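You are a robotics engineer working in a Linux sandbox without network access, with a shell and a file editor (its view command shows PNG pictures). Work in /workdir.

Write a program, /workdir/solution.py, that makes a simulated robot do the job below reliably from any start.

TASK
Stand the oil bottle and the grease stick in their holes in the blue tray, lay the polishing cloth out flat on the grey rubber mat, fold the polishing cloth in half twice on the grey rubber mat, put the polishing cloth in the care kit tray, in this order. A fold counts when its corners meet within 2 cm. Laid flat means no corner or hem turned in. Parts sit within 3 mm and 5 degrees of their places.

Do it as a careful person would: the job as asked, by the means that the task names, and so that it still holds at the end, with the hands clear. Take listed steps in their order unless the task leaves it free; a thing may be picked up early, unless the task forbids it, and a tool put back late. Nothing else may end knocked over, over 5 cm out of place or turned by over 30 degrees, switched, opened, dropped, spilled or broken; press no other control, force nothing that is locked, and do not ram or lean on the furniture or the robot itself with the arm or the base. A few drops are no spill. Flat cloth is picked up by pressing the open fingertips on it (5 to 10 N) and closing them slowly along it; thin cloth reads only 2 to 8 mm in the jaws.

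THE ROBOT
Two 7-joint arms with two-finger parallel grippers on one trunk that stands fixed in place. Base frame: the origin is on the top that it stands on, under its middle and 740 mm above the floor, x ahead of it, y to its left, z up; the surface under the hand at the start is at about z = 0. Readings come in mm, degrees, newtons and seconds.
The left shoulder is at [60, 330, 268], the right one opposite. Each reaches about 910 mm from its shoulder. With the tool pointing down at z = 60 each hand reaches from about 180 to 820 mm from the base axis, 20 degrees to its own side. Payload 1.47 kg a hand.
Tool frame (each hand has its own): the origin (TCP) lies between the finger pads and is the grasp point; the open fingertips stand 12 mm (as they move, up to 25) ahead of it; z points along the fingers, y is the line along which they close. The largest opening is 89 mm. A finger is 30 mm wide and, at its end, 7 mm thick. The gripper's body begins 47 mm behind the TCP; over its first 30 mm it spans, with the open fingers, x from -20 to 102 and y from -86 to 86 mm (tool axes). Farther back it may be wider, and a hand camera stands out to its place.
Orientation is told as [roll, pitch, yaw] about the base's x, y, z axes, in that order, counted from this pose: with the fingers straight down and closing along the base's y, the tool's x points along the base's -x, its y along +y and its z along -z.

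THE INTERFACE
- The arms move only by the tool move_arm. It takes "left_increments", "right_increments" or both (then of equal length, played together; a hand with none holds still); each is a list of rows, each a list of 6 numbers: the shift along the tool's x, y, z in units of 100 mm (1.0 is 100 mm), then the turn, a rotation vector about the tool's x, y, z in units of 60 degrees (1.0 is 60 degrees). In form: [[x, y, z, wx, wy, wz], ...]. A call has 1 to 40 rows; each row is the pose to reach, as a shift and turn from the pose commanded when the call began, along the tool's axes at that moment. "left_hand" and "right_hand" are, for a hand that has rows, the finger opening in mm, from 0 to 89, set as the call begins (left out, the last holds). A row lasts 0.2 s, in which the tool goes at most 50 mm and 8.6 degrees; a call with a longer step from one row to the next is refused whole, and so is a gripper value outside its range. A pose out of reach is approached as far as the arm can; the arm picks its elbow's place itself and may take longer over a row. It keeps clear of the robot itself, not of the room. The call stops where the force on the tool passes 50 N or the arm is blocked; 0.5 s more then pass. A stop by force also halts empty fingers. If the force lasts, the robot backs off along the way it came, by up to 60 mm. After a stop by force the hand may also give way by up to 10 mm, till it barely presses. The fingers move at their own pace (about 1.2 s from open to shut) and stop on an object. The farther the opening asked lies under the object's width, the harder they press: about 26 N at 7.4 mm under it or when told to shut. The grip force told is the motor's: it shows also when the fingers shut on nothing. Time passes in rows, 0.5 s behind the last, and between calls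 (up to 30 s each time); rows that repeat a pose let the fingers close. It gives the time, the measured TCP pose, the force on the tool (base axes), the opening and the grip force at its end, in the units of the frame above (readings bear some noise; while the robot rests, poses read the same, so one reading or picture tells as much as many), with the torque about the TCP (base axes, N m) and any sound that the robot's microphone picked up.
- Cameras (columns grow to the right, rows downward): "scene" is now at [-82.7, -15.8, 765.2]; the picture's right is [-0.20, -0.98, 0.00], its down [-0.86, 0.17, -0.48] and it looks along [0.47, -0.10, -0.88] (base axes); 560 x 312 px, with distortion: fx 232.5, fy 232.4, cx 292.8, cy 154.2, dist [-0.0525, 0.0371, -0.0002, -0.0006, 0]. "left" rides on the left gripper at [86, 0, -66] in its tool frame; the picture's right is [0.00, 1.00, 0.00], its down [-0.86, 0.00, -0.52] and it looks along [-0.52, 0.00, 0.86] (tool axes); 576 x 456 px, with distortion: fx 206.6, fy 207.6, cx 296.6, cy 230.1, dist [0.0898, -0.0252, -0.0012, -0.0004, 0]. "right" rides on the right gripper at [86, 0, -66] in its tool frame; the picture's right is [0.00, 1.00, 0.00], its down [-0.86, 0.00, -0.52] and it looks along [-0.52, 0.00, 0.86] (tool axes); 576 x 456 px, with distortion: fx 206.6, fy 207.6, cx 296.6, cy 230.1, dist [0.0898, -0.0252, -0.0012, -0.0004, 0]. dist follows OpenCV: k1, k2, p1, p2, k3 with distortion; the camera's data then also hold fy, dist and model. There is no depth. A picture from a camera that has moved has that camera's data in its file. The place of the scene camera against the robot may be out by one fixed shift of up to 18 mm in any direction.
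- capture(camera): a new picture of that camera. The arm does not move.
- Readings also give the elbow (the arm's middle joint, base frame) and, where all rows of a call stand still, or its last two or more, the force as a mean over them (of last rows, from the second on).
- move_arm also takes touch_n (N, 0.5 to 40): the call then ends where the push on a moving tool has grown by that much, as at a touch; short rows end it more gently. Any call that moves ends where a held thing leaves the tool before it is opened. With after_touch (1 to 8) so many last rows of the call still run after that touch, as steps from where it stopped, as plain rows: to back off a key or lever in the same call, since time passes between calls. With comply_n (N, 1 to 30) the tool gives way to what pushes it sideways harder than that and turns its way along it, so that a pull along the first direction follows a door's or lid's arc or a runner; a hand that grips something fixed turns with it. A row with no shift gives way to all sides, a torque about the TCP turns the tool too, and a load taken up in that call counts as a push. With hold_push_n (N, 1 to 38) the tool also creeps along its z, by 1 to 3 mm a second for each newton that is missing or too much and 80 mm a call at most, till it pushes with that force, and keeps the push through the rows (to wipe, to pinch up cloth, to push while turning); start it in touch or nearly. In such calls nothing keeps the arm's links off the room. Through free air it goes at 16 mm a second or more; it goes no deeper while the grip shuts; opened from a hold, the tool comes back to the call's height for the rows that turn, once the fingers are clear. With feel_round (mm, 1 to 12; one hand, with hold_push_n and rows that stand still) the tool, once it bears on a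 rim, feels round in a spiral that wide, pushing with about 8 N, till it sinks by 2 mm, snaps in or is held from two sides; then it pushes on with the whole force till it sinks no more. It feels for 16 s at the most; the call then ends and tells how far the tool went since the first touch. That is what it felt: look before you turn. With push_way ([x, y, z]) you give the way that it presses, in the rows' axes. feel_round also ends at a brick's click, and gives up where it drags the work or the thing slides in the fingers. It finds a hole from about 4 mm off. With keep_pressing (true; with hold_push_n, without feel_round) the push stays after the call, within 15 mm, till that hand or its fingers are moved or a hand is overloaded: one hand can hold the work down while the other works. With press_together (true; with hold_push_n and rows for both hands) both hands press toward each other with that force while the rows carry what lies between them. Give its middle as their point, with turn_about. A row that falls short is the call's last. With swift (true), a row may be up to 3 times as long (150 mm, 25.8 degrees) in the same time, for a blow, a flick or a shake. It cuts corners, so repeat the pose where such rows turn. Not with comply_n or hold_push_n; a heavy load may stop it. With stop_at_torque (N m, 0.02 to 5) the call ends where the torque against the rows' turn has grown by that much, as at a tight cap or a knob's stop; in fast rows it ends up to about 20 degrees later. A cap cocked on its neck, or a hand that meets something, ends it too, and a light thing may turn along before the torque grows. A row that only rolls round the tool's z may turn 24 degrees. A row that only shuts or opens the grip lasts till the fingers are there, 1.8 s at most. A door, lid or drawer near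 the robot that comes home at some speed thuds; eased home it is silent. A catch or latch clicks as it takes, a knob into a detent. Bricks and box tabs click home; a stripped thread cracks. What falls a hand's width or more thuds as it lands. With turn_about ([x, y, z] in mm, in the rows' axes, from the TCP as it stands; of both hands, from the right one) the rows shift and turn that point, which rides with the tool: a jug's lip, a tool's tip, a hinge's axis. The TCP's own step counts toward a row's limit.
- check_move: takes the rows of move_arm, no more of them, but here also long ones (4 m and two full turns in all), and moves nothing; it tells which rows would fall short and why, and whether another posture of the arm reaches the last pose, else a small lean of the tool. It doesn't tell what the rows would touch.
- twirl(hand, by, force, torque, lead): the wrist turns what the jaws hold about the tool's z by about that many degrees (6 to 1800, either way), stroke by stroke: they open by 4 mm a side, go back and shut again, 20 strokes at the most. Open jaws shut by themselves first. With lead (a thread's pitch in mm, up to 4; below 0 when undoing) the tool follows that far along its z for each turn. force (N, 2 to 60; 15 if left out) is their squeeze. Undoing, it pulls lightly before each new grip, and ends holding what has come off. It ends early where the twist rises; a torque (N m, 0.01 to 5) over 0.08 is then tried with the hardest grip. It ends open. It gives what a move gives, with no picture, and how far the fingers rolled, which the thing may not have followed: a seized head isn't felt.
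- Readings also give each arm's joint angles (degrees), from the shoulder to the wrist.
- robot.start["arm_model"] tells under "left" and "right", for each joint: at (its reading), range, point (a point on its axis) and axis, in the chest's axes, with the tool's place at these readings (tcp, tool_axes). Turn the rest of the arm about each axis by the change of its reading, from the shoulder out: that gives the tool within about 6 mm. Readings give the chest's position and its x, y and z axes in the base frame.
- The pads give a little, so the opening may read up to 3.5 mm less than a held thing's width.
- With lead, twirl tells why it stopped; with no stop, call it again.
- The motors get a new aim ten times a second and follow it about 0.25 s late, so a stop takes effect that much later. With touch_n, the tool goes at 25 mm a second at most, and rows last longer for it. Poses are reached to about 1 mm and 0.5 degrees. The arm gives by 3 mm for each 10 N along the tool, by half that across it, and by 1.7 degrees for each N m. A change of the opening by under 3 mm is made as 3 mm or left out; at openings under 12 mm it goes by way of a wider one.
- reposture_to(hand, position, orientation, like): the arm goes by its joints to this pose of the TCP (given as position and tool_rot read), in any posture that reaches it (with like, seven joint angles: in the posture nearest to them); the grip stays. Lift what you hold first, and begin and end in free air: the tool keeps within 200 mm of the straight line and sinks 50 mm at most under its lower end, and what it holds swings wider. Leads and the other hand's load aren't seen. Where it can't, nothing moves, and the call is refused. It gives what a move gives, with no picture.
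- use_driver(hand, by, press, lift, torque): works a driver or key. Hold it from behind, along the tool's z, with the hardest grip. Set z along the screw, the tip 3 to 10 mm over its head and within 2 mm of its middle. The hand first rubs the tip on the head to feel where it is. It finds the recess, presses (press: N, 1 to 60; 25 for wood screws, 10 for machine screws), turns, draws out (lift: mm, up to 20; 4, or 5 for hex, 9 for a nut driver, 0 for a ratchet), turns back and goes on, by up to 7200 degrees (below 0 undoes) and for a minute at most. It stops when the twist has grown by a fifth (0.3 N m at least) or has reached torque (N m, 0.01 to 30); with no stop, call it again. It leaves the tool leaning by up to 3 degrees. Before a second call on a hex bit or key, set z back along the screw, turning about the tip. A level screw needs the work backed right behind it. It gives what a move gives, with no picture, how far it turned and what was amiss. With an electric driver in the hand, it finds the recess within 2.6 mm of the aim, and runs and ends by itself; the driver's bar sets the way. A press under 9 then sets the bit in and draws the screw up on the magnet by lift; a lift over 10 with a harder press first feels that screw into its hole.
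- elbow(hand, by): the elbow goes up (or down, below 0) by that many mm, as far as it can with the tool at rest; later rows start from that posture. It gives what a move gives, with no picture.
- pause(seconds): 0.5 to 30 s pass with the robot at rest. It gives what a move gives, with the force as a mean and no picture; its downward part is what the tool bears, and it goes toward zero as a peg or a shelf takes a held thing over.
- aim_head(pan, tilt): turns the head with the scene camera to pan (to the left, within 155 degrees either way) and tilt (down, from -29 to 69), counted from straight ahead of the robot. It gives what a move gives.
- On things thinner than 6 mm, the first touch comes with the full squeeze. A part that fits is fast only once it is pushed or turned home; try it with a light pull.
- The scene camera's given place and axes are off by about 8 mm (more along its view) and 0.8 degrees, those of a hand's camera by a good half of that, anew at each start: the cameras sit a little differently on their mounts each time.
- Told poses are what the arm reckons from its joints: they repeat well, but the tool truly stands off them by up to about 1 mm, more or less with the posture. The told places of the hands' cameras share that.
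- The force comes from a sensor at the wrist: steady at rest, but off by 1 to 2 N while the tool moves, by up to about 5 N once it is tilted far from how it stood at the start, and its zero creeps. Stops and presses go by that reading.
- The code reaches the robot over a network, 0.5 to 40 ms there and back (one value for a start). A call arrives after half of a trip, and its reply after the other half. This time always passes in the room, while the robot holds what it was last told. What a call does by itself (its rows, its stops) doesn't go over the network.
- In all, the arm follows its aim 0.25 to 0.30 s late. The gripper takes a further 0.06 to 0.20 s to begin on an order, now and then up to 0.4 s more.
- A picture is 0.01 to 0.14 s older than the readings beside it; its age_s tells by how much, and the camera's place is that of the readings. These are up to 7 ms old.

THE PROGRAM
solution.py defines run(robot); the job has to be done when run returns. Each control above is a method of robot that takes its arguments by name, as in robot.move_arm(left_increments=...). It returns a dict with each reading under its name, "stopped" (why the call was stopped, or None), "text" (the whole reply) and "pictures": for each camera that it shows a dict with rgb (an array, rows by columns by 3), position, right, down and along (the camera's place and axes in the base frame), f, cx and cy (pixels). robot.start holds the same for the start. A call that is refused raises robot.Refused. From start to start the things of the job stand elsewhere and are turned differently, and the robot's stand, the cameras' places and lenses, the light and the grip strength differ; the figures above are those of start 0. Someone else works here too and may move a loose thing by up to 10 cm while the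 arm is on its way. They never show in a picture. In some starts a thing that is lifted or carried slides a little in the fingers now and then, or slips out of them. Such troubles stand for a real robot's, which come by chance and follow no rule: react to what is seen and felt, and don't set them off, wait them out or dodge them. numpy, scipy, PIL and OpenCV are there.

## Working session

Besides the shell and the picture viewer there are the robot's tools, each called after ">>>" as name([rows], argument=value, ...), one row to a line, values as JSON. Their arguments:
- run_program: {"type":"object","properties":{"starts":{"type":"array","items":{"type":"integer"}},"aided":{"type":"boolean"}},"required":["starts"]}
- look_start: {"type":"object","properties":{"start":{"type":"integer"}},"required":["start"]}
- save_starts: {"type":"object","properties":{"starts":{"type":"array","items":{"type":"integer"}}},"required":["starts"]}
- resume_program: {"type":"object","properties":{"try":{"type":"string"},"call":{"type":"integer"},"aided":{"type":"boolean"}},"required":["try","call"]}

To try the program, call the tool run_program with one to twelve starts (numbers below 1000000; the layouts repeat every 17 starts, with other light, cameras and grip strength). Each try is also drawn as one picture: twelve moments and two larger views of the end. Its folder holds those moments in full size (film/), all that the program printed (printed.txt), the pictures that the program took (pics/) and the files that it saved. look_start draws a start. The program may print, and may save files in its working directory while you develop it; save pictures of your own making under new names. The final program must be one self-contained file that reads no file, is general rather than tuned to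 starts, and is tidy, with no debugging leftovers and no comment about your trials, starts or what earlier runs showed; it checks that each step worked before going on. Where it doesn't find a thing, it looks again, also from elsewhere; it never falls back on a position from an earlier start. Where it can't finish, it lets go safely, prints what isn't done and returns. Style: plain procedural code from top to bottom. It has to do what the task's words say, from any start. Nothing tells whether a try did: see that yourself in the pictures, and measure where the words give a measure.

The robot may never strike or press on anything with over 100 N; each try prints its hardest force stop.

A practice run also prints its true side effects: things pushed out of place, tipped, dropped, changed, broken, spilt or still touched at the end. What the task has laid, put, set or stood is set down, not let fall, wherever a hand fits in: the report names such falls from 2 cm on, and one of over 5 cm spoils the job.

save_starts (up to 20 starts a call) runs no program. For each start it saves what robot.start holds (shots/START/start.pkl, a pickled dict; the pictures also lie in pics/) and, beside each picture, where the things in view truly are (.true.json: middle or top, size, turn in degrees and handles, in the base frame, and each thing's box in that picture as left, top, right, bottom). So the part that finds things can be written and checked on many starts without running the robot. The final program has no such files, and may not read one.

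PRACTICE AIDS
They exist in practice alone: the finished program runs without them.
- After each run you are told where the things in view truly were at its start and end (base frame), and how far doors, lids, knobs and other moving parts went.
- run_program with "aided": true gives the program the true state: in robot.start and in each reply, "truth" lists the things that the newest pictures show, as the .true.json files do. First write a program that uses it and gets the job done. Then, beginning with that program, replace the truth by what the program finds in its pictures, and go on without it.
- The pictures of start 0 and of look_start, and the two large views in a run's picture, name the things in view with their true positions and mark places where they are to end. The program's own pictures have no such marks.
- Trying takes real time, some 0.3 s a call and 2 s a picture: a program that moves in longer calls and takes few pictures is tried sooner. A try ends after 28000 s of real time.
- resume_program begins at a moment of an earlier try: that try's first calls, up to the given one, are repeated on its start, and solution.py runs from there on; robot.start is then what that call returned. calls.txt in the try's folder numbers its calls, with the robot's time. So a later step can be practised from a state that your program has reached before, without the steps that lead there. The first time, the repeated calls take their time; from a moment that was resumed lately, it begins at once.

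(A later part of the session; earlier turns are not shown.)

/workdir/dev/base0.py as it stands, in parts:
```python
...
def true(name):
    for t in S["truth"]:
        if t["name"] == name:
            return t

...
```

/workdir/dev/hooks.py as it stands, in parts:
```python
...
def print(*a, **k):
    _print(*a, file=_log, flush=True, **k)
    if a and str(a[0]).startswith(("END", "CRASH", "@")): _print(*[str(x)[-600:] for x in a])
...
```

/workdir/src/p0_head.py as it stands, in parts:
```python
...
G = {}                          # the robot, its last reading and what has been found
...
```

```bash
cd /workdir && cat src/p1_sight.py
```

```text
# ---------------------------------------------------------------- pictures

def camera_frame(picture, mount):
    axes = picture["told_axes"]
    return picture["told_place"] + axes @ mount[:3], axes @ turn(mount[3:])


def prepared(shot, camera):
    """A picture with its camera's mount and colour cast corrected."""
    picture = dict(shot, camera=camera, told_place=np.array(shot["position"], float),
                   told_axes=np.c_[shot["right"], shot["down"], shot["along"]])
    picture["place"], picture["axes"] = camera_frame(picture, G["mount"][camera])
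    picture["rgb"] = shot["rgb"].astype(np.float32) * G["gain"][camera].astype(np.float32)
    k1, k2, _, _, k3 = shot["dist"]
    r2 = np.arange(1, 6, 0.05)
    picture["widest"] = r2[np.argmax(np.r_[1 + 3 * k1 * r2 + 5 * k2 * r2 ** 2 + 7 * k3 * r2 ** 3, 0][1:] < 0.2)]
    return picture


def capture(camera):
    return prepared(G["robot"].capture(camera=camera)["pictures"][camera], camera)


def project(picture, points):
    x, y, z = np.moveaxis((points - picture["place"]) @ picture["axes"], -1, 0)
    x, y = x / np.maximum(z, 1e-3), y / np.maximum(z, 1e-3)
    k1, k2, p1, p2, k3 = picture["dist"]
    seen = x * x + y * y < picture["widest"]
    r2 = np.minimum(x * x + y * y, picture["widest"])
    radial = 1 + r2 * (k1 + r2 * (k2 + r2 * k3))
    column = picture["f"] * (x * radial + 2 * p1 * x * y + p2 * (r2 + 2 * x * x)) + picture["cx"]
    row = picture["fy"] * (y * radial + p1 * (r2 + 2 * y * y) + 2 * p2 * x * y) + picture["cy"]
    return np.where(seen, [row, column], -1e4)


def ramp(value, low, high):
    return np.clip((value - low) / (high - low), 0, 1)


def layer(picture, name):
    """How much each pixel has of a colour, 0 to 1, or its plain brightness."""
    if name not in picture:
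        r, g, b = np.moveaxis(cv2.GaussianBlur(picture["rgb"], (0, 0), 0.6), -1, 0)
        total = r + g + b + 30
        plain = ramp((np.maximum(np.maximum(r, g), b) - np.minimum(np.minimum(r, g), b)) / total, 0.11, 0.07)
        picture.update(
            seen=np.ones_like(r), light=(r + g + b) / 3, redness=r,
            green=ramp((g - r) / total, 0.07, 0.12) * ramp((b - g) / total, 0.06, 0.03),
            grey=plain * ramp(g, 65, 85) * ramp(g, 215, 185),
            white=plain * ramp(g, 80, 120),
            black=ramp(g - r, 22, 12) * ramp(b - r, 25, 15) * ramp(np.maximum(r, g), 115, 85),
            red=ramp((r - g) / total, 0.12, 0.34),
            yellow=ramp((g - b) / total, 0.06, 0.19) * ramp((r - g) / total, 0.24, 0.17) * ramp(r - g, -12, 2),
            blue=ramp((b - r) / total, 0.25, 0.33) * ramp((g - r) / total, 0.10, 0.15) * ramp(b - g, 5, 20),
            sky=ramp((b - g) / total, 0.02, 0.06) * ramp(b, 55, 90)
            * ramp((b - r) / total, 0.06, 0.10) * ramp((b - r) / total, 0.33, 0.26))
    return picture[name]


def colour(picture, name, points):
    return map_coordinates(layer(picture, name), project(picture, points), order=1)


def grid(middle, half, cell):
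    steps = np.arange(-half, half + cell / 2, cell)
    return np.stack(np.meshgrid(middle[0] + steps, middle[1] + steps, indexing="ij"), -1)


def look_down(hand, target, height, turned=None):
    """Take a picture with the hand's camera from above a place."""
    if turned is None:
        now = yaw_and_lean(hand, *pose_of(hand))[0]
        turned = np.clip(wrist_turn(hand, target, now), 30, 330)
        turned = min(turned + np.arange(-180, 181, 30), key=lambda t: abs(t - turned) / 30 + 99 * (not 30 <= t <= 330)
                     + view_cost(hand, target, height, azimuth(hand, target) + SIDE[hand] * t))
    yaw = azimuth(hand, target) + SIDE[hand] * turned
    travel({hand: tip_pose(hand, view_tip(target, height, yaw), yaw)}, grip=89, exact=False)
    return capture(hand)


def view_tip(target, height, yaw):
    return at(target[:2] + (70 - 0.4 * height) * way(yaw), height)


def view_cost(hand, target, height, yaw):
    tip = view_tip(target, height, yaw)
    hindrance = sum(max(260 - length(tip[:2] - 50 * way(yaw) - pose_of(h)[0][:2]), 0) for h in G["holding"])
    return strain(hand, tip) / 3 + yaw_cost(hand, [tip], [yaw]) + hindrance / 5


def survey():
    travel({})
    G["survey"] = capture("scene")
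    return G["survey"]


def search_pictures(hands, first=None):
    """Pictures for a search: where the thing was last, from the head, then from all over the table."""
    if first is not None:
        yield look_down(min(hands, key=lambda hand: strain(hand, at(first, 280))), first, 280)
    yield survey()
    for angle, hand in itertools.product((-10, -45, 30), hands):
        yield look_down(hand, G["shoulder"][hand][:2] + 400 * way(SIDE[hand] * angle), 300)
    yield look_down("left", G["shoulder"]["left"][:2] + 620 * way(-5), 280)


def best_rectangle(picture, middle, half, z, size, bands, cell, angles):
    """The rectangle that best shows each colour in its band, which is counted outward from the edge."""
    ground = grid(middle, half, cell)
    maps = [colour(picture, name, at(ground, z)).astype(np.float32) for name, _, _ in bands]
    stamp = grid((0, 0), cell * np.ceil((length(size) / 2 + 30) / cell), cell)
    best = (-1, None, None)
    for angle in angles:
        outside = (np.abs(local(stamp, (0, 0), angle)) - np.divide(size, 2)).max(-1)
        score = 0
        for image, (_, inner, outer) in zip(maps, bands):
            band = ramp(outside, inner - cell / 2, inner + cell / 2) * ramp(outside, outer + cell / 2, outer - cell / 2)
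            score += cv2.filter2D(image, -1, np.float32(band / band.sum()), borderType=cv2.BORDER_CONSTANT)
        if score.max() / len(bands) > best[0]:
            best = (score.max() / len(bands), ground.reshape(-1, 2)[score.argmax()], float(angle))
    return best


# ---------------------------------------------------------------- the mat, and the cameras' mounts

def rough_mat(picture, middle, half):
    bands = [("grey", -400, -6), ("grey", -22, -6), ("green", 4, 16)]
    return best_rectangle(picture, middle, half, MAT_Z, MAT_SIZE, bands, 5, range(0, 180, 2))


def mat_edges(picture, middle, angle):
    """Sight lines, in camera axes, to points on the mat's edges, and the side each belongs to."""
    across = np.arange(-18, 18.1, 0.25)
    points, sides = [], []
    for side in range(4):
        out, along = way(angle + 90 * side), way(angle + 90 * side + 90)
        for s in np.linspace(-0.46, 0.46, 40) * MAT_SIZE[1 - side % 2]:
            line = at(middle + s * along + np.outer(MAT_SIZE[side % 2] / 2 + across, out), MAT_Z)
            pixels = project(picture, line).T
            pixel = np.clip(36 / max(length(pixels[-1] - pixels[0]), 1e-3) / 0.25, 2, 14)
            slope = gaussian_filter1d(colour(picture, "redness", line), 0.7 * pixel, order=1)
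            k = int(np.argmin(slope))
            inside, outside = k - int(3 * pixel), k + int(3 * pixel)
            if inside < 0 or outside >= len(line) or colour(picture, "seen", line).min() < 1:
                continue
            if colour(picture, "grey", line[[inside]]) > 0.8 and colour(picture, "green", line[[outside]]) > 0.8:
                points.append(line[k])
                sides.append(side)
    return unit((np.reshape(points, (-1, 3)) - picture["place"]) @ picture["axes"]), np.array(sides, int)


def fit_mat(pictures, middle, angle):
    """Fit the mat's place and the cameras' mounts together to the edges in several pictures."""
    cameras = sorted({picture["camera"] for picture in pictures})

    def mount(x, camera):
        return x[3 + 6 * cameras.index(camera):][:6]

    def misses(x):
        out = [mount(x, camera) / np.repeat([25, 1.5] if camera == "scene" else [6, 0.7], 3) for camera in cameras]
        for picture, (rays, sides) in zip(pictures, edges):
            place, axes = camera_frame(picture, mount(x, picture["camera"]))
            rays = rays @ axes.T
            distance = (MAT_Z - place[2]) / rays[:, 2]
            hit = place[:2] + distance[:, None] * rays[:, :2]
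            off = ((hit - x[:2]) * way(x[2] + 90 * sides).T).sum(1) - np.take(MAT_SIZE, sides % 2) / 2
            out.append(off * -rays[:, 2] * picture["f"] / distance / 0.5)
        return np.concatenate(out)

    x = np.r_[middle, angle, np.concatenate([G["mount"][camera] for camera in cameras])]
    for _ in range(3):
        for picture in pictures:
            picture["place"], picture["axes"] = camera_frame(picture, mount(x, picture["camera"]))
        edges = [mat_edges(picture, x[:2], x[2]) for picture in pictures]
        x = least_squares(misses, x, loss="soft_l1").x
    if sum(len(sides) for _, sides in edges) < 50 * len(cameras) or np.median(np.abs(misses(x))) > 1:
        raise RuntimeError("the mat's edges were not seen well")
    G["mount"].update({camera: mount(x, camera) for camera in cameras})
    G["mat"] = (x[:2], x[2])


def balance(picture, middle):
    """Take the mat's grey as the camera's measure of colour."""
    spots = at(grid(middle, 150, 15).reshape(-1, 2), MAT_Z)
    pixels = project(picture, spots[colour(picture, "grey", spots) > 0.8]).round().astype(int)
    if pixels.shape[1] > 20:
        G["gain"][picture["camera"]] *= np.array([130, 135, 140]) / np.median(picture["rgb"][tuple(pixels)], 0)


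def find_mat():
    for first in search_pictures(HANDS):
        score, first_middle, angle = rough_mat(first, (400, 100), 650)
        if score > 0.62:
            break
    else:
        raise RuntimeError("the mat was not found")
    pictures, middle = [], first_middle
    for hand in ("right", "left"):
        pictures.append(look_down(hand, middle, 310, 130))
        _, middle, angle = rough_mat(pictures[-1], middle, 330)
        balance(pictures[-1], middle)
        corners = [middle + a * 150 * way(angle) + b * 130 * way(angle + 90) for a in (-1, 1) for b in (-1, 1)]
        corners.sort(key=lambda corner: abs(length(corner - G["shoulder"][hand][:2]) - 460))
        pictures += [look_down(hand, corners[0], 210, 40), look_down(hand, corners[1], 130, 220)]
    if first["camera"] == "scene":
        balance(first, first_middle)
        G["mount"]["scene"][:3] += first["told_axes"].T @ at(middle - first_middle, 0)
        pictures.append(first)
    fit_mat(pictures, middle, angle)


# ---------------------------------------------------------------- the tray

def fit_hole(picture, near, radius, reach):
    """The best round rim of this radius near a place, dark inside: its contrast and its middle."""
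    spokes = way(np.arange(0, 360, 7.5)).T
    for half, cell in ((reach, 1.5), (1.5, 0.25)):
        middles = grid(near, half, cell).reshape(-1, 1, 2)
        inner, outer = (colour(picture, "light", at(middles + r * spokes, STRIP_Z)) for r in (radius - 1.2, radius + 2))
        contrast = np.sqrt(np.clip((outer - inner) / (outer + 5), 0, 0.6)).mean(1)
        contrast *= colour(picture, "black", at(middles + (radius + 3) * spokes, STRIP_Z)).mean(1) > 0.6
        near = middles[contrast.argmax(), 0]
    return contrast.max(), near


def fit_tray(picture, near):
    """The tray's middle and the direction from its hole strip to its bay, or None."""
    bands = [("blue", -5, 0), ("green", 4, 14)]
    _, middle, angle = best_rectangle(picture, near, 330, TRAY_Z, TRAY_SIZE, bands, 4, range(0, 180, 3))
    score, middle, angle = best_rectangle(picture, middle, 210, TRAY_Z, TRAY_SIZE, bands, 1.5, angle + np.arange(-3, 3.1))
    strip = grid((0, 0), 20, 5).reshape(-1, 2) * (1, 5)
    ends = [at(middle - (STRIP_OFFSET + strip[:, :1]) * way(a) + strip[:, 1:] * way(a + 90), STRIP_Z)
            for a in (angle + 90, angle - 90)]
    dark = [colour(picture, "black", end).mean() for end in ends]
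    return (middle, angle + (90, -90)[np.argmax(dark)]) if score > 0.5 and max(dark) > 0.25 else None


def tell_holes(picture, middle, angle):
    """Which end of the strip has which part's hole, told by their sizes, or None."""
    def contrasts(ends):
        return [fit_hole(picture, middle - STRIP_OFFSET * way(angle) + end * HOLE_OFFSET * way(angle + 90),
                         part["hole"], 9)[0] for end, part in zip(ends, PARTS.values())]
    ends = max(((1, -1), (-1, 1)), key=lambda ends: sum(contrasts(ends)))
    return dict(zip(PARTS, ends)) if min(contrasts(ends)) > 0.3 else None


def find_tray():
    bands = [("blue", -400, -5), ("green", 8, 25)]
    for picture in search_pictures(["left"], G["tray"] and G["tray"][0]):
        score, near, _ = best_rectangle(picture, G["shoulder"]["left"][:2] + (250, 0), 620, TRAY_Z / 2, TRAY_SIZE,
                                        bands, 6, range(0, 180, 6))
        if score > 0.45:
            if picture["camera"] == "scene" or length(picture["place"][:2] - near) > 200:
                picture = look_down("left", near, 280)
            tray = fit_tray(picture, near)
            G["hole end"] = G["hole end"] or tray and tell_holes(picture, *tray)
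            if tray and G["hole end"]:
                G["tray"], G["tray picture"] = tray, picture
                G["stowed"] = {name: hole_of(name) for name in G["stowed"]}
                return
    raise RuntimeError("the tray was not found")


def hole_of(name):
    middle, angle = G["tray"]
    return middle - STRIP_OFFSET * way(angle) + G["hole end"][name] * HOLE_OFFSET * way(angle + 90)


# ---------------------------------------------------------------- finding the bottle and the stick

def ground_height(points):
    height = np.where(beyond_mat(points) < 0, MAT_Z, 0.0)
    if G["tray"]:
        on_strip = local(points, *G["tray"])[..., 0] < -STRIP_OFFSET + 30
        height = np.where(beyond_tray(points) < 0, np.where(on_strip, STRIP_Z, TRAY_FLOOR), height)
    return height


def part_match(picture, part, foot, axis, lowest=0):
    """Draw the part over the picture: how well its colours agree, and how much table shows round it."""
    across = unit(np.cross(axis, (0.1, 0.2, 1.0)))
    spokes = way(np.arange(0, 360, 15)).T @ [across, np.cross(axis, across)]
    level = (picture["place"] - foot) @ axis
    rings = sorted((ring for ring in part["outline"] if ring[2] > lowest), key=lambda ring: -abs(ring[0] + ring[2] - 2 * level))
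    hulls = project(picture, np.array([np.r_[foot + max(z0, lowest) * axis + r0 * spokes, foot + z1 * axis + r1 * spokes]
                                       for z0, r0, z1, r1, _ in rings])).transpose(1, 2, 0)
    low, high = np.floor(hulls.min((0, 1))).astype(int), np.ceil(hulls.max((0, 1))).astype(int)
    margin = 3 + (high - low).min() // 4
    if (low < -margin).any() or (high >= np.add(picture["rgb"].shape[:2], margin)).any() or (high - low).max() > 330:
        return 0, 0
    low, high = np.maximum(low - margin, 0), np.minimum(high + margin, picture["rgb"].shape[:2])
    box = np.s_[low[0]:high[0], low[1]:high[1]]
    drawing = np.zeros((*(3 * (high - low)), 3), np.uint8)
    for hull, ring in zip(hulls, rings):
        corners = np.int32(((hull - low)[:, ::-1] * 3 + 1) * 16)
        cv2.fillConvexPoly(drawing, cv2.convexHull(corners), [255 * (c == ring[4]) for c in part["colours"]], shift=4)
    drawing = cv2.GaussianBlur(cv2.resize(drawing, tuple((high - low)[::-1]), interpolation=cv2.INTER_AREA) / 255, (0, 0), 0.7)
    whole = drawing.sum(-1)
    around = (1 - whole) / (1 - whole).sum()
    agreement = []
    for k, name in enumerate(part["colours"]):
        drawn, shown = drawing[..., k], layer(picture, name)[box]
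        if name in ("white", "black"):
            # These two count outside the drawing only where the ground has little of them.
            shown = shown * np.maximum(np.minimum(2 * whole, 1), 1 - 4 * (shown * around).sum())
        slack = 0.02 * whole.sum() + 4
        agreement.append((2 * (drawn * shown).sum() + slack) / ((drawn ** 2).sum() + (shown ** 2).sum() + slack))
    table = np.maximum(layer(picture, "green")[box], layer(picture, "grey")[box])
    return np.prod(agreement) ** (1 / len(agreement)), (table * around).sum()


def part_pose(part, x):
    """A foot and an axis: of a part standing at x, y, or lying there toward a third number's bearing."""
    if len(x) == 2:
        return at(x, ground_height(x)), UP
    axis = at(way(x[2]), 0)
    return at(x[:2], ground_height(x[:2]) + part["width"] / 2) - part["key height"] * axis, axis


def climb(quality, x):
    """The best quality near a first guess, and where it is."""
    simplex = np.vstack([x, x + np.diag([3, 3, 8][:len(x)])])
    result = minimize(lambda x: -quality(x), x, method="Nelder-Mead",
                      options=dict(initial_simplex=simplex, xatol=0.1, fatol=0.01))
    return -result.fun, result.x


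def fit_upright(picture, name, foot, lowest=0):
    """An upright part whose foot is at a known height: its quality of match and its place."""
    return climb(lambda x: part_match(picture, PARTS[name], at(x, foot[2]), UP, lowest)[0], foot[:2])


def sightings(picture, name, near=(400, 50), reach=700):
    """What may be the part, standing or lying, best first: each its quality of match, foot and axis."""
    part = PARTS[name]
    spots = grid(near, reach, 3)
    reachable = (spots[..., 0] > 30) & (np.minimum(*(length(spots - G["shoulder"][hand][:2]) for hand in HANDS)) < 820)
    found = []
    for lying in (False, True):
        height = part["width"] / 2 if lying else part["key height"]
        mask = reachable & (colour(picture, part["colours"][0], at(spots, ground_height(spots) + height)) > 0.5)
        _, _, stats, middles = cv2.connectedComponentsWithStats(np.uint8(mask))
        for middle in middles[(stats[:, 4] > 8) & (stats[:, 4] < 700)]:
            spot = spots[0, 0] + 3 * middle[::-1]
            tries = [np.r_[spot, angle] for angle in range(0, 360, 20)] if lying else [spot]
            x = max(tries, key=lambda x: part_match(picture, part, *part_pose(part, x))[0])
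            agreement, table = part_match(picture, part, *part_pose(part, x))
            if agreement > 0.3 and table > 0.3:
                quality, x = climb(lambda x: part_match(picture, part, *part_pose(part, x))[0] - 0.03 * lying, x)
                found.append((quality, *part_pose(part, x)))
    return sorted(found, key=lambda sighting: -sighting[0]) + [(0, None, None)]


def nearer_hand(place):
    return min(HANDS, key=lambda hand: strain(hand, at(place, 100)) + length(place[:2] - G["shoulder"][hand][:2]) / 10)


def find_part(name):
    """A part's foot and axis. What is not seen plainly gets a closer look."""
    looked_at = []
    for picture in search_pictures(("right", "left")):
        for quality, foot, axis in sightings(picture, name)[:3]:
            if 0.45 < quality < 0.88 and all(length(foot - place) > 60 for place in looked_at):
                looked_at.append(foot)
                hand = nearer_hand(foot)
                aside = foot[:2] + 100 * way(azimuth(hand, foot) - SIDE[hand] * 30)
                quality, foot, axis = sightings(look_down(hand, aside, 190, 150), name, foot[:2], 130)[0]
            if quality >= 0.86:
                return foot, axis
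    raise RuntimeError("the %s was not found" % name)


# ---------------------------------------------------------------- the cloth's outline

def cloth_outline(picture, near, half, z=MAT_Z + 1, cell=1.0):
    """The edge of the largest yellow patch, anticlockwise, with a point to each mm."""
    ground = grid(near, half, cell)
    yellow = cv2.GaussianBlur(colour(picture, "yellow", at(ground, z)), (0, 0), 0.8) > 0.5
    contours = cv2.findContours(np.uint8(yellow), cv2.RETR_EXTERNAL, cv2.CHAIN_APPROX_NONE)[0]
    contour = max(contours, key=cv2.contourArea, default=None)
    if contour is None or cv2.contourArea(contour) * cell ** 2 < 4000:
        return None
    points = ground[0, 0] + cell * contour[:, 0, ::-1]
    points = gaussian_filter1d(points[::1 if area(points) > 0 else -1], 1.5, axis=0, mode="wrap")
    run = np.r_[0, np.cumsum(length(np.roll(points, -1, 0) - points))]
    return np.stack([np.interp(np.arange(0, run[-1]), run, np.r_[x, x[0]]) for x in points.T], 1)


def area(outline):
    x, y = outline.T
    return (x @ np.roll(y, -1) - y @ np.roll(x, -1)) / 2


def box_of(outline):
    """The corners, anticlockwise, of the smallest rectangle round an outline."""
    box = cv2.boxPoints(cv2.minAreaRect(np.float32(outline))).astype(float)
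    return box[::1 if area(box) > 0 else -1]


def inward_of(outline, reach=12):
    along = unit(np.roll(outline, -reach, 0) - np.roll(outline, reach, 0))
    return along[:, ::-1] * (-1, 1)


def bends(outline):
    """How sharply the outline turns at each point; above zero at a tip."""
    before, after = outline - np.roll(outline, 30, 0), np.roll(outline, -30, 0) - outline
    return gaussian_filter1d(wrap(bearing(after.T) - bearing(before.T)), 2, mode="wrap")


def tips_of(picture, outline):
    """The outline's tips that are in plain view, in order. A tip's fault is how unlike a flat corner it looks."""
    outside = at(outline - 7 * inward_of(outline, 4), MAT_Z)
    free = sum(colour(picture, name, outside) for name in ("green", "grey"))
    bend = bends(outline)
    tips = []
    for k in np.flatnonzero((bend > 35) & (bend == maximum_filter1d(bend, 41, mode="wrap"))):
        runs = [(k + sign * np.arange(10, 60)) % len(outline) for sign in (1, -1)]
        if min(free[run].mean() for run in runs) > 0.5:
            (a, along_a), (b, along_b) = lines = [line_through(outline[run]) for run in runs]
            meeting = a + np.linalg.lstsq(np.c_[along_a, -along_b], b - a, rcond=None)[0][0] * along_a
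            blunt = length(meeting - outline[k])
            wavy = max(np.abs(local(outline[run], p, bearing(along))[:, 1]).max() for run, (p, along) in zip(runs, lines))
            tips.append({"index": k, "place": meeting if blunt < 15 else outline[k], "inward": unit(along_a + along_b),
                         "fault": blunt + 2 * wavy + 20 * abs(along_a @ along_b)})
    return tips


def line_through(points):
    along = np.linalg.svd(points - points.mean(0), full_matrices=False)[2][0]
    return points.mean(0), along * np.sign(along @ (points[-1] - points[0]))


def tip_near(picture, guess, inward, reach):
    """The cloth's tip nearest to a guess that points much the same way, or None."""
    outline = cloth_outline(picture, guess, reach + 110)
    tips = [] if outline is None else tips_of(picture, outline)
    places = [tip["place"] for tip in tips if length(tip["place"] - guess) < reach and tip["inward"] @ inward > 0.4]
    return min(places, key=lambda place: length(place - guess), default=None)


def farthest(points, direction):
    """The point of a patch or an outline that lies farthest in a direction."""
    reach = points @ direction
    tip = points[reach > reach.max() - 3].mean(0)
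    return tip + (reach.max() + 1 - tip @ direction) * direction


def look_at_cloth(hand, near, height=320):
    picture = look_down(hand, near, height)
    return picture, cloth_outline(picture, near, 420)


def find_cloth():
    """A picture from above the cloth's middle, and its outline there."""
    rough = (cloth_outline(picture, (380, 50), 650, 10, 3) for picture in search_pictures(HANDS))
    for near in itertools.chain([G["cloth"]], (None if o is None else box_of(o).mean(0) for o in rough)):
        for _ in range(0 if near is None else 3):
            picture, outline = look_at_cloth(nearer_hand(near), near)
            if outline is None:
                break
            G["cloth"] = box_of(outline).mean(0)
            if length(G["cloth"] - near) < 40:
                return picture, outline
            near = G["cloth"]
    raise RuntimeError("the cloth was not found")
```

```bash
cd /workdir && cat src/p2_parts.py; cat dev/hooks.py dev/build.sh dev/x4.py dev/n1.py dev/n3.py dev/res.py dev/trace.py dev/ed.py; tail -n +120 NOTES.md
```

```text
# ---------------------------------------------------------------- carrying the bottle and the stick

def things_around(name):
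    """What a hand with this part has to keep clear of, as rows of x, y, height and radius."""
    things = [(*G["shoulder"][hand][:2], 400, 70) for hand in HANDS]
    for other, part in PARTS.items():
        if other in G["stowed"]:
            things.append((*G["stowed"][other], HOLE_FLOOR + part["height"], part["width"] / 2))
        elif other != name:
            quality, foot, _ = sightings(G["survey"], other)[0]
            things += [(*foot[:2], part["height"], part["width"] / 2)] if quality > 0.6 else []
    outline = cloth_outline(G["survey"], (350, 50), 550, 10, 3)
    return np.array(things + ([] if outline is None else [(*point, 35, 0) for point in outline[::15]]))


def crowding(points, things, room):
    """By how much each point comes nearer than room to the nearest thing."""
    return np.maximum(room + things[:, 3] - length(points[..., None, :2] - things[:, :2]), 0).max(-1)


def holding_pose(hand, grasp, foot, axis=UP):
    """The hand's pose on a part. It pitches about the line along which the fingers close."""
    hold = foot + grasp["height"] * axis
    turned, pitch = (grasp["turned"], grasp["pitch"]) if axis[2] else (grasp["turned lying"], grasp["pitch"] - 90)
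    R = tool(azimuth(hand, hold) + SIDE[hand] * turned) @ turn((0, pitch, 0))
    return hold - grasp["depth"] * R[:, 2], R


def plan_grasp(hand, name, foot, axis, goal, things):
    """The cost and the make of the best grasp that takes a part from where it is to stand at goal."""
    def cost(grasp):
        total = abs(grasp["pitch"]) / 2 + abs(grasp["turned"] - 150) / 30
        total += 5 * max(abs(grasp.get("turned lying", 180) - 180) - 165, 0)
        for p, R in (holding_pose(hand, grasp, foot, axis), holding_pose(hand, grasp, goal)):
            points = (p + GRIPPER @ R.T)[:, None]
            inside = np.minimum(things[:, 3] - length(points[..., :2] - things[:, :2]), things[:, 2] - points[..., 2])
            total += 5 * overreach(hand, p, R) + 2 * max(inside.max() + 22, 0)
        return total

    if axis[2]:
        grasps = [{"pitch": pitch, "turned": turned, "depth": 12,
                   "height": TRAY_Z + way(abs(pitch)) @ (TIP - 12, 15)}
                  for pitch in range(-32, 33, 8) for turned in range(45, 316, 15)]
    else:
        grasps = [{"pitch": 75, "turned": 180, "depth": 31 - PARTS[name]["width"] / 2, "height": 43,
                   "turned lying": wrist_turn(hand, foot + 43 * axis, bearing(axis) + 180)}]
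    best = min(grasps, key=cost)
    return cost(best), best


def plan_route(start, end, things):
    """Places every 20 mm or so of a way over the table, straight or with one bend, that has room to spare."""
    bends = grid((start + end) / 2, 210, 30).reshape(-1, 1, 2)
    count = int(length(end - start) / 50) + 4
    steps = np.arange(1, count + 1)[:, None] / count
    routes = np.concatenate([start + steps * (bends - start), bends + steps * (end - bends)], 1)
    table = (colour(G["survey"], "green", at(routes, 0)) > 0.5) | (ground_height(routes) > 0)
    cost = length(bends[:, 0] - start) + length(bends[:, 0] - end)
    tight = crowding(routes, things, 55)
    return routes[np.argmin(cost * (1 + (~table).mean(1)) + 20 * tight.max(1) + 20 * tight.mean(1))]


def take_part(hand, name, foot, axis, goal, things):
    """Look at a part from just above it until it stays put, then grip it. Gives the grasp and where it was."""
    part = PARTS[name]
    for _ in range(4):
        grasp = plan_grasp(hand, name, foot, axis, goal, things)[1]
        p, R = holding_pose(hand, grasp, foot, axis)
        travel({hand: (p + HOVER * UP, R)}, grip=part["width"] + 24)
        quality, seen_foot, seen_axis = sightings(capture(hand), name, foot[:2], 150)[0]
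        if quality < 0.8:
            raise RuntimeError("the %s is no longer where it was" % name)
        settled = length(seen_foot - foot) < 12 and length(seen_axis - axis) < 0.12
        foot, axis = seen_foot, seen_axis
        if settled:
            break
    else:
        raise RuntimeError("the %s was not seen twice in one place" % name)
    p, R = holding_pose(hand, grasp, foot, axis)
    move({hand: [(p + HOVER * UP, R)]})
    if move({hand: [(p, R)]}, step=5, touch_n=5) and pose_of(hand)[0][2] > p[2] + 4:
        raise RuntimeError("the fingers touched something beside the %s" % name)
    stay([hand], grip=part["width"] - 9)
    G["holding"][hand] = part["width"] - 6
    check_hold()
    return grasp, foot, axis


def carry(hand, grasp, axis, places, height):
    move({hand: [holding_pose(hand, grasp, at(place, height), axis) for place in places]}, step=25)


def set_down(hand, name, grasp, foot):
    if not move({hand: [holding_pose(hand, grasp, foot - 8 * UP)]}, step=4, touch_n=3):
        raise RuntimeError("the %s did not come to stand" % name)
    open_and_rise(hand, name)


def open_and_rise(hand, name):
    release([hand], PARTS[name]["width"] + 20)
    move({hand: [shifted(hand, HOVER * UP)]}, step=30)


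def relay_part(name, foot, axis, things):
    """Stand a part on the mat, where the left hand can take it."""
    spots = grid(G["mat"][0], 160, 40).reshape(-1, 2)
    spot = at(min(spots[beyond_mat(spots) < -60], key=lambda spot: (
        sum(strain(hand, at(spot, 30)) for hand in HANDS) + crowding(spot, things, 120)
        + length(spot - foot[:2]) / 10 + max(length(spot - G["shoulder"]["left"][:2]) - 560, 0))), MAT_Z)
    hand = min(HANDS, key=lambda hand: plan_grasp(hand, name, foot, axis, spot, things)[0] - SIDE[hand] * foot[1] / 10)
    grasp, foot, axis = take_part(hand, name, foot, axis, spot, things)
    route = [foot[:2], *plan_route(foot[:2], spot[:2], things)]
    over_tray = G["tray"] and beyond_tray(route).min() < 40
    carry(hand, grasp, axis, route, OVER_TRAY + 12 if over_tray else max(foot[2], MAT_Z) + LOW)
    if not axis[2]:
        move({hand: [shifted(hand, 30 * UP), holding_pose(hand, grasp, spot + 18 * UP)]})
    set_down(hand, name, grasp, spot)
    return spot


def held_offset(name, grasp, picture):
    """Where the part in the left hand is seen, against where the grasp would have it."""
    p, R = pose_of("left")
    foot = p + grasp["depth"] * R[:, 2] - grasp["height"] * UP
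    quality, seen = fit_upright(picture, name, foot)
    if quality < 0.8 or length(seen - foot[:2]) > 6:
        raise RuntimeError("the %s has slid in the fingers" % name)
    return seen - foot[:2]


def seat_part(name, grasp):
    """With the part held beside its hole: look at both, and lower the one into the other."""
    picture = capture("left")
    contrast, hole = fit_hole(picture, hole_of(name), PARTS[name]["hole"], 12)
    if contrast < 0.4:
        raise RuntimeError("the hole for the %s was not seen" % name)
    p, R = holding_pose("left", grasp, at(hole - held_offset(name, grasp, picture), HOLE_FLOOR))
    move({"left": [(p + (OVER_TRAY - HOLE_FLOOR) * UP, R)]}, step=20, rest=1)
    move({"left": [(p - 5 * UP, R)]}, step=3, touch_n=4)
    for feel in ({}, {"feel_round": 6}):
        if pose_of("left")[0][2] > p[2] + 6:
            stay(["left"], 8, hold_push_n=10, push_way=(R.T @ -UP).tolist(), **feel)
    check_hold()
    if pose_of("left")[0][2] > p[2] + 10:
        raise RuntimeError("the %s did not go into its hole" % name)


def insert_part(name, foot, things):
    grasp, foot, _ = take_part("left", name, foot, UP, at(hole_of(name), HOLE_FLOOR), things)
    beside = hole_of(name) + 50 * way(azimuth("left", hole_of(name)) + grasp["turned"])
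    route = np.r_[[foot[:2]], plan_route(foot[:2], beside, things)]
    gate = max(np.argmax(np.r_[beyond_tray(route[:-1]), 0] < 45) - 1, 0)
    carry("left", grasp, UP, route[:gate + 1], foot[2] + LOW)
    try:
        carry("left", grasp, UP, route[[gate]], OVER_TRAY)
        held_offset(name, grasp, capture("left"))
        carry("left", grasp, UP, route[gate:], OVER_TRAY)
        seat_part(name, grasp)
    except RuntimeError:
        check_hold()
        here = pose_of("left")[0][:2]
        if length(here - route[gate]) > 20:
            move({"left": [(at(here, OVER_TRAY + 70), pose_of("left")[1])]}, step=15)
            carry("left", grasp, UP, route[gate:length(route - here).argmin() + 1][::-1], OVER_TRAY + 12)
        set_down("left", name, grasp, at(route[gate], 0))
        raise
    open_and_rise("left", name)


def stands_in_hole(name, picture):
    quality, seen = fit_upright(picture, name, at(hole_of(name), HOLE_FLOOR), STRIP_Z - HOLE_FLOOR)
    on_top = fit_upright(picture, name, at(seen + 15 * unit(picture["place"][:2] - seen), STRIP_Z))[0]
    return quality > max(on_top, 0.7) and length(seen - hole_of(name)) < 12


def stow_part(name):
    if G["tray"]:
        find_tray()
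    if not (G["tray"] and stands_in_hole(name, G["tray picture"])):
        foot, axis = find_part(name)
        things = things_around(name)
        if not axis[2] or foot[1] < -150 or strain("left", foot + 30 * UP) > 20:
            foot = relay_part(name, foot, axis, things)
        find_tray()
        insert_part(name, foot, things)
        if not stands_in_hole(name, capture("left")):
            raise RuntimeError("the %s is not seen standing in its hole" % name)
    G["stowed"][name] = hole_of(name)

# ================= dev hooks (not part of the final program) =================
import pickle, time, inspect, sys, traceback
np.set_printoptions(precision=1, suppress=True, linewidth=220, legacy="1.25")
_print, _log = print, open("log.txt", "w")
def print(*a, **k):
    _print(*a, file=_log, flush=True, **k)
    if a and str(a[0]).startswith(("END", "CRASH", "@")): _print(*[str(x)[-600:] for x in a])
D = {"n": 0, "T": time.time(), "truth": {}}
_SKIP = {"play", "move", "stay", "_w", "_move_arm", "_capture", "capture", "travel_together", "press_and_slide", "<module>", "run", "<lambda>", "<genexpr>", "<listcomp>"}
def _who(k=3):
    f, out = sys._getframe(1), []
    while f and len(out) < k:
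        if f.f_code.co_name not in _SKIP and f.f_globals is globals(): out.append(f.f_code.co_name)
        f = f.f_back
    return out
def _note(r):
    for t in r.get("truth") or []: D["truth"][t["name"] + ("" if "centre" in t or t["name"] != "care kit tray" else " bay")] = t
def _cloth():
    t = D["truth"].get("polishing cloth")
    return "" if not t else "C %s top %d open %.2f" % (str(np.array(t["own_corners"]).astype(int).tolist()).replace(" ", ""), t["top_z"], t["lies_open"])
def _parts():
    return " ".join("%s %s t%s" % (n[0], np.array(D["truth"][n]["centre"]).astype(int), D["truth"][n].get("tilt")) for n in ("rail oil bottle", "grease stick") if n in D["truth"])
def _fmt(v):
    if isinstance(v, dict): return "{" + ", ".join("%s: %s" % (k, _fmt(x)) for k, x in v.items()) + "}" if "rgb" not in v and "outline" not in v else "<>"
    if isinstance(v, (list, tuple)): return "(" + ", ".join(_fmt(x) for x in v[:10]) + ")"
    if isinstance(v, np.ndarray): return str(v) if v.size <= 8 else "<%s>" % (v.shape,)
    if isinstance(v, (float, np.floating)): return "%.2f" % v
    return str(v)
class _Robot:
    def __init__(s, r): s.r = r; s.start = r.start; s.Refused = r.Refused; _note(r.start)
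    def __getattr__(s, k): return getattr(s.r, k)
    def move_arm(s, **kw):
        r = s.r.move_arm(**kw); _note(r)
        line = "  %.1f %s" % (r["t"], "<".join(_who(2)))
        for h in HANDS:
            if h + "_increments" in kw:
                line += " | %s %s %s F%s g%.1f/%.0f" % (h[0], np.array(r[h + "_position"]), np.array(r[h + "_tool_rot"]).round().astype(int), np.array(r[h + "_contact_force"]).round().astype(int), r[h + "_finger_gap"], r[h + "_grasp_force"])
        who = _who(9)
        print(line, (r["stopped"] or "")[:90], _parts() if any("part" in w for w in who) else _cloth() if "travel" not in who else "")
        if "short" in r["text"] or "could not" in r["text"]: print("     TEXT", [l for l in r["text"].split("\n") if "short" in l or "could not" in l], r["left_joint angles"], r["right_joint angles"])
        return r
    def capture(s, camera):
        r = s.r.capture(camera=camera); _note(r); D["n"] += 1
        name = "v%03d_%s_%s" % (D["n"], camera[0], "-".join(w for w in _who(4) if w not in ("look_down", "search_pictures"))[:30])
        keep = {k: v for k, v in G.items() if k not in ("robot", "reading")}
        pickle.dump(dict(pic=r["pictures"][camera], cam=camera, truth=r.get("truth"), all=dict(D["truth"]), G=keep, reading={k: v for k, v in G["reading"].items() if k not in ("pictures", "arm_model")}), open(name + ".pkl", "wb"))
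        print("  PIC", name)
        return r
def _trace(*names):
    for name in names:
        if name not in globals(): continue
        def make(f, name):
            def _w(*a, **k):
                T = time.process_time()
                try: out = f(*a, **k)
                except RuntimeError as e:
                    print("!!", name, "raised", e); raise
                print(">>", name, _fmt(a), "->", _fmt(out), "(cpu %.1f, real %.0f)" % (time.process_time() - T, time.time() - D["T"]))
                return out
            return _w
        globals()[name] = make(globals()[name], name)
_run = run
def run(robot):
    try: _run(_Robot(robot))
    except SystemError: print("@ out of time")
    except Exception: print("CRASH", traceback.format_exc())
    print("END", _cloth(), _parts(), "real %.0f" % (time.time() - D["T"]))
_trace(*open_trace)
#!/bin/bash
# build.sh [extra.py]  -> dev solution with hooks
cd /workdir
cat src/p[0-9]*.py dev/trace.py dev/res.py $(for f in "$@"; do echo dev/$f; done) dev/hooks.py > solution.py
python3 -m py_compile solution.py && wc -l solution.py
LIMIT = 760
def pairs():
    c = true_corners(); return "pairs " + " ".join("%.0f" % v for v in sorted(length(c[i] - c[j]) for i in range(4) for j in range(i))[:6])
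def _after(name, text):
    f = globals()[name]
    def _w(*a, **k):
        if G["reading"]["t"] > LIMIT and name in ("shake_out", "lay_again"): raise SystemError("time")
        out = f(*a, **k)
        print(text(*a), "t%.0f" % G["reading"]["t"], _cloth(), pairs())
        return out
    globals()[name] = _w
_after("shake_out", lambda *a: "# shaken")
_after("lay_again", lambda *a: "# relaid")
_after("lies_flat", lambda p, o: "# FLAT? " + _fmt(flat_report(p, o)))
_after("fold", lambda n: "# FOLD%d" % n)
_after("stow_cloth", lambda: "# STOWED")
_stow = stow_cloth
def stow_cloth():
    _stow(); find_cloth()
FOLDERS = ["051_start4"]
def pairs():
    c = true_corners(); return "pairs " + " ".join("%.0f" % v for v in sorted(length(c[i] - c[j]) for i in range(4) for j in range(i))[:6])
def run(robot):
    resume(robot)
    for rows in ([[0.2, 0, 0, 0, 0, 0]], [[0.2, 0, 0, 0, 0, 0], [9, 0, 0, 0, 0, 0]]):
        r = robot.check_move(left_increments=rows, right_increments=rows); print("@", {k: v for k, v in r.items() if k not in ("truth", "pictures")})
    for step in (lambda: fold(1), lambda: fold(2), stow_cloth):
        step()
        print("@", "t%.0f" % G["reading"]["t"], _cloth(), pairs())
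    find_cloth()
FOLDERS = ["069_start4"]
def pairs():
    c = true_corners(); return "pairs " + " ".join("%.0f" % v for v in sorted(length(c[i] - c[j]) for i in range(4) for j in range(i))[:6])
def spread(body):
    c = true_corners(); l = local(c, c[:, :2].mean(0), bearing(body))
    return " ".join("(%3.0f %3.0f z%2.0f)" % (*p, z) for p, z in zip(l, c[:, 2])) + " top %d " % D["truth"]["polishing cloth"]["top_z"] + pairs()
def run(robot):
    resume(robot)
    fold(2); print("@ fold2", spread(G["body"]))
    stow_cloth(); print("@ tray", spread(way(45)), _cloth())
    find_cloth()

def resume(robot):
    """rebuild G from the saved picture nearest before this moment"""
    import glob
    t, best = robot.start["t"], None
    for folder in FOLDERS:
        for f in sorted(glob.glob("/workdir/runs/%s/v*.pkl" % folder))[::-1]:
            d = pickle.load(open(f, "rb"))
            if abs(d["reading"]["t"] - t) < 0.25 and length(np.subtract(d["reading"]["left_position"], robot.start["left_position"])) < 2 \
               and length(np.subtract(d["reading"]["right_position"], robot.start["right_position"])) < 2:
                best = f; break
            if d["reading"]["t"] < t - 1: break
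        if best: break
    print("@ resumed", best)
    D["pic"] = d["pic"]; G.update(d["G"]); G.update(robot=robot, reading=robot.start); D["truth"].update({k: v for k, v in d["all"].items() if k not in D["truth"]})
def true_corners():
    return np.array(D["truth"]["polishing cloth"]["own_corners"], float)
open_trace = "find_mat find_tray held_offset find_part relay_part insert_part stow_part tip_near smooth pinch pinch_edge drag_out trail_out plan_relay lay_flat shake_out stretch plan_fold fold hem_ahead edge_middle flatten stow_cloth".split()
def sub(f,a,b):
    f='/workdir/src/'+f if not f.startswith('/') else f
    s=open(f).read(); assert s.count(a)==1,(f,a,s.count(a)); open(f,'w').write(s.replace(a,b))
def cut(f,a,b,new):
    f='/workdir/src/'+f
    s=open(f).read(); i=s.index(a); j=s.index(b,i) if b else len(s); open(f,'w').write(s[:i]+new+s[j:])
```

```bash
cd /workdir && ls runs/069_start4 | head -30; grep -n "FOLD_LAY =" runs/069_start4/*.py; cat dev/n2.py; cat tmp/t6.py; cat dev/load.py; python3 - <<'E'
import json,glob
for s in range(17):
    T={}
    for f in glob.glob(f'shots/{s}/pics/*.true.json'):
        d=json.load(open(f)); 
        for t in (d if isinstance(d,list) else d.get('things',[])): T[t['name']+('' if 'centre' in t else '_p')]=t
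    print(s,[(k[:12],[round(v) for v in t.get('centre',t.get('place',t.get('middle',[0,0])))][:2],t.get('turn',t.get('yaw'))) for k,t in T.items() if 'tray' in k or 'mat' in k])
print(T.keys()); print([t for k,t in T.items() if 'tray' in k or 'cloth' in k])
E
```

```text
calls.txt
film
film.png
log.txt
pics
printed.txt
solution.py
v001_l_look_at_cloth-find_cloth-lying.pkl
v002_l_hem_ahead-fold.pkl
v003_r_hem_ahead-fold.pkl
v004_l_look_at_cloth-find_cloth-lying.pkl
v005_l_hem_ahead-bare_lower_hem-fold.pkl
v006_l_hem_ahead-bare_lower_hem-fold.pkl
v007_l_find_tray-stow_cloth.pkl
v008_l_look_at_cloth-find_cloth-lying.pkl
v009_l_look_at_cloth-find_cloth.pkl
42:FOLD_LAY = [(235, 175), (190, 150), (150, 118), (40, 45), (0, 24)]
FOLDERS = ["069_start4"]
def run(robot):
    resume(robot); try_second((20, 8), spine_in=10, lay=FOLD_LAY[:3] + [(50, 45), (0, 16)], roll=28)
exec(open('/workdir/dev/load.py').read())
import time
d=pickle.load(open('/workdir/runs/051_start4/v032_l_look_at_cloth-find_cloth-flatt.pkl','rb')); G.update(d['G'])
for mat,st in ((((491,4),45),G['stowed']),(((421,4),45),{}),(((295,200),90),{})):
    G['mat']=(np.array(mat[0],float),mat[1]); G['stowed']=st
    c,a=G['mat']; T=time.time()
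    lines=[[c+165*way(a+k),c-165*way(a+k)] for k in (0,90)]
    grips,stations,middle,body=plan_fold(lines,1)
    print(mat,'t%.1f'%(time.time()-T),{h:(g[0].round(),g[2],g[3]) for h,g in grips.items()},middle,round(bearing(body)),[round(course_cost(h,course_of(ridge_pose(g,0,3),stations))) for h,g in grips.items()]); T=time.time()
    grips,stations,middle,body=plan_fold([[middle+82*body,middle-82*body]],2)
    print('    t%.1f'%(time.time()-T),{h:(g[0].round(),g[2],g[3]) for h,g in grips.items()},middle,round(bearing(body)),'roll',round(np.degrees(np.arccos(stations[-1][1][2,2]))),[round(course_cost(h,course_of(ridge_pose(g,0,3),stations))) for h,g in grips.items()])
import pickle, json, glob, time, sys, os
for _f in sorted(glob.glob('/workdir/src/p[0-9]*.py')): exec(open(_f).read())
np.set_printoptions(precision=2, suppress=True, linewidth=200)
def fresh():
    G.update(mount={c: np.zeros(6) for c in ("left","right","scene")}, gain={c: np.ones(3) for c in ("left","right","scene")},
      shoulder={"left": np.array([60,330,268.]), "right": np.array([60,-330,268.])}, stowed={}, holding={})
fresh()
def shot(i):
    s=pickle.load(open('/workdir/shots/%d/start.pkl'%i,'rb'))
    t={}
    for c in ('left','right','scene'):
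        for x in json.load(open('/workdir/shots/%d/pics/000_%s.true.json'%(i,c)))['things'][::-1]: t[x['name']]=x
    return s,t
0 [('grey rubber ', [0, 0], 45.0), ('care kit tra', [0, 0], 45.0)]
1 [('grey rubber ', [0, 0], 45.0), ('care kit tra', [0, 0], 45.0), ('care kit tra', [675, 244], 45.0)]
2 [('grey rubber ', [0, 0], 45.0), ('care kit tra', [0, 0], 45.0), ('care kit tra', [675, 244], 45.0)]
3 [('grey rubber ', [0, 0], 90.0), ('care kit tra', [0, 0], 90.0), ('care kit tra', [305, 550], 90.0)]
4 [('grey rubber ', [0, 0], 45.0), ('care kit tra', [0, 0], 45.0)]
5 [('grey rubber ', [0, 0], 45.0), ('care kit tra', [0, 0], 45.0)]
6 [('grey rubber ', [0, 0], 45.0), ('care kit tra', [0, 0], 45.0), ('care kit tra', [746, 244], 45.0)]
7 [('grey rubber ', [0, 0], 45.0), ('care kit tra', [0, 0], 45.0), ('care kit tra', [746, 244], 45.0)]
8 [('grey rubber ', [0, 0], 45.0), ('care kit tra', [0, 0], 45.0), ('care kit tra', [746, 244], 45.0)]
9 [('grey rubber ', [0, 0], 45.0), ('care kit tra', [0, 0], 45.0), ('care kit tra', [746, 244], 45.0)]
10 [('grey rubber ', [0, 0], 45.0), ('care kit tra', [0, 0], 45.0), ('care kit tra', [746, 244], 45.0)]
11 [('grey rubber ', [0, 0], 45.0), ('care kit tra', [0, 0], 45.0)]
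12 [('grey rubber ', [0, 0], 45.0), ('care kit tra', [0, 0], 45.0), ('care kit tra', [746, 244], 45.0)]
13 [('grey rubber ', [0, 0], 45.0), ('care kit tra', [0, 0], 45.0), ('care kit tra', [746, 244], 45.0)]
14 [('grey rubber ', [0, 0], 45.0), ('care kit tra', [0, 0], 45.0)]
15 [('grey rubber ', [0, 0], 45.0), ('care kit tra', [0, 0], 45.0)]
16 [('grey rubber ', [0, 0], 45.0), ('care kit tra', [0, 0], 45.0), ('care kit tra', [675, 244], 45.0)]
dict_keys(['rail oil bottle', 'grease stick', 'polishing cloth', 'grey rubber mat_p', 'care kit tray_p', 'care kit tray'])
[{'name': 'polishing cloth', 'centre': [114.0, -156.0, 19.0], 'corners': [[217.0, -70.0, 4.0], [40.0, -98.0, 28.0], [33.0, -252.0, 16.0], [266.0, -220.0, 1.0]], 'top_z': 67.0, 'own_corners': [[46.0, -236.0, 1.0], [29.0, -123.0, 3.0], [211.0, -136.0, 1.0], [266.0, -220.0, 1.0]], 'lies_open': 0.29, 'box': [23, -18, 175, 78]}, {'name': 'care kit tray', 'top': [696.0, 223.0, 4.0], 'size': [224.0, 224.0], 'yaw': 45.0}, {'name': 'care kit tray', 'centre': [675.0, 244.0, 15.0], 'size': [234.0, 294.0, 30.0], 'yaw': 45.0, 'tilt': 0, 'foot_top_z': [0.0, 30.0], 'box': [284, 214, 445, 339]}]
```

```bash
cd /workdir && python3 - <<'E'
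import json,glob,pickle
import numpy as np
for s in (0,1,3,4,6):
    fs=sorted(glob.glob(f'runs/051_start{s}/v*.pkl'))
    if not fs: continue
    d=pickle.load(open(fs[-1],'rb')); G=d['G']
    print(s,G['mat'],G['tray'],G['stowed'],[ (k,t.get('top'),t.get('centre')) for k,t in d['all'].items() if 'tray' in k])
E
cat dev/tv2.py dev/crop.py dev/zoom.py; ls runs/075_start4; cat runs/075_start4/calls.txt | tail -8
```

```text
0 (array([491.96537995,   4.38967742]), np.float64(45.05332558956463)) (array([750., 246.]), -45.0) {'oil bottle': array([620.24590565, 278.88046533]), 'grease stick': array([717.11953467, 375.75409435])} [('care kit tray bay', [770.0, 223.0, 4.0], None), ('care kit tray', None, [748.0, 244.0, 15.0])]
1 (array([421.32194614,   4.39738839]), np.float64(45.03225160539799)) (array([677.9, 245.9]), -45.0) {'oil bottle': array([548.14590565, 278.78046533]), 'grease stick': array([645.01953467, 375.65409435])} [('care kit tray bay', [697.0, 223.0, 4.0], None), ('care kit tray', None, [676.0, 244.0, 15.0])]
3 (array([294.60228124, 200.33032521]), np.float64(89.82273243895827)) (array([303.9, 550.5]), 0.0) {'oil bottle': array([188.9, 482. ]), 'grease stick': array([188.9, 619. ])} [('care kit tray bay', [334.0, 550.0, 4.0], None), ('care kit tray', None, [304.0, 550.0, 15.0])]
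4 (array([491.48915372,   3.79585677]), np.float64(45.16524797489035)) (array([746. , 246.2]), -45.0) {'oil bottle': array([616.24590565, 279.08046533]), 'grease stick': array([713.11953467, 375.95409435])} [('care kit tray bay', [767.0, 223.0, 4.0], None), ('care kit tray', None, [746.0, 244.0, 15.0])]
6 (array([491.94931904,   4.06155876]), np.float64(44.98734169917232)) (array([746.2, 245.9]), -45.0) {'oil bottle': array([616.44590565, 278.78046533]), 'grease stick': array([713.31953467, 375.65409435])} [('care kit tray bay', [767.0, 223.0, 4.0], None), ('care kit tray', None, [746.0, 244.0, 15.0])]
# tv2.py cols half cell files... -> tmp/a.png top views about the true cloth centre (x up, y left)
exec(open('/workdir/dev/load.py').read())
def view(f,half,cell,mid=None,z=4):
    d=pickle.load(open(f,'rb')); G.update(d['G']); pic=prepared(d['pic'],d['cam'])
    t=[x for x in d['truth'] or [] if x['name']=='polishing cloth']
    t=t[0] if t else d['all'].get('polishing cloth')
    if mid is None: mid=t['centre'][:2] if t and half>150 else d['reading'][d['cam']+'_position'][:2] if t else G['cloth']
    ground=grid(mid,half,cell); rc=project(pic,at(ground,z))
    im=np.stack([map_coordinates(pic['rgb'][...,k],rc,order=1) for k in (2,1,0)],-1).clip(0,255).astype(np.uint8).copy()
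    for k,c in enumerate(t['own_corners'] if t else []):
        cv2.circle(im,tuple(np.int32(np.round((np.array(c[:2])-ground[0,0])/cell))[::-1].tolist()),4,[(0,0,255),(255,0,0),(255,0,255),(0,0,0)][k],1,cv2.LINE_AA)
    im=im[::-1,::-1].copy()
    lab=f.split('/')[-2].replace('_start',':')+' '+os.path.basename(f)[1:6]+' '+os.path.basename(f)[7:-4].replace('look_at_cloth-','')[:14]
    cv2.putText(im,lab,(3,12),0,0.4,(0,0,0),3);cv2.putText(im,lab,(3,12),0,0.4,(255,255,255),1)
    return im
def sheet(ims,cols):
    while len(ims)%cols: ims.append(np.zeros_like(ims[0]))
    cv2.imwrite('/workdir/tmp/a.png',np.vstack([np.hstack(ims[k:k+cols]) for k in range(0,len(ims),cols)]))
if __name__=='__main__' and len(sys.argv)>4:
    sheet([view(f,float(sys.argv[2]),float(sys.argv[3])) for f in sys.argv[4:]],int(sys.argv[1]))
# crop.py cols scale files -> tmp/a.png : crops around the fingertips of hand pictures
import sys,pickle,cv2,numpy as np,os
cols=int(sys.argv[1]); sc=float(sys.argv[2]); ims=[]
for f in sys.argv[3:]:
    im=pickle.load(open(f,'rb'))['pic']['rgb'][110:350,160:430,::-1]; im=cv2.resize(im,None,fx=sc,fy=sc,interpolation=cv2.INTER_CUBIC)
    lab=f.split('/')[-2].replace('_start',':')+' '+os.path.basename(f)[1:6]; cv2.putText(im,lab,(3,12),0,0.45,(0,0,0),3);cv2.putText(im,lab,(3,12),0,0.45,(255,255,255),1); ims.append(im)
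while len(ims)%cols: ims.append(np.zeros_like(ims[0]))
cv2.imwrite('/workdir/tmp/a.png',np.vstack([np.hstack(ims[k:k+cols]) for k in range(0,len(ims),cols)]))
# zoom.py files (alternating left/right) -> tmp/a.png, contrast-enhanced crops round the fingertips
import sys,pickle,cv2,numpy as np
ims=[]
for f in sys.argv[1:]:
    im=pickle.load(open(f,'rb'))['pic']['rgb'][195:365,211:381,::-1]; im=cv2.resize(im,None,fx=1.5,fy=1.5,interpolation=cv2.INTER_CUBIC)
    lab=cv2.cvtColor(im,cv2.COLOR_BGR2LAB); lab[...,0]=cv2.createCLAHE(2.5,(3,3)).apply(lab[...,0]); ims.append(cv2.cvtColor(lab,cv2.COLOR_LAB2BGR))
cv2.imwrite('/workdir/tmp/a.png',np.vstack([np.hstack(ims[0::2]),np.hstack(ims[1::2])]))
calls.txt
film
film.png
log.txt
pics
printed.txt
solution.py
v001_l_hem_ahead-try_second.pkl
v002_l_hem_ahead-try_second.pkl
v003_l_look_at_cloth-find_cloth-try_s.pkl
180 328.0 s move_arm
181 329.8 s move_arm
182 330.9 s move_arm
183 331.9 s move_arm
184 335.0 s move_arm
185 335.9 s move_arm
186 337.9 s move_arm
187 337.9 s capture
```

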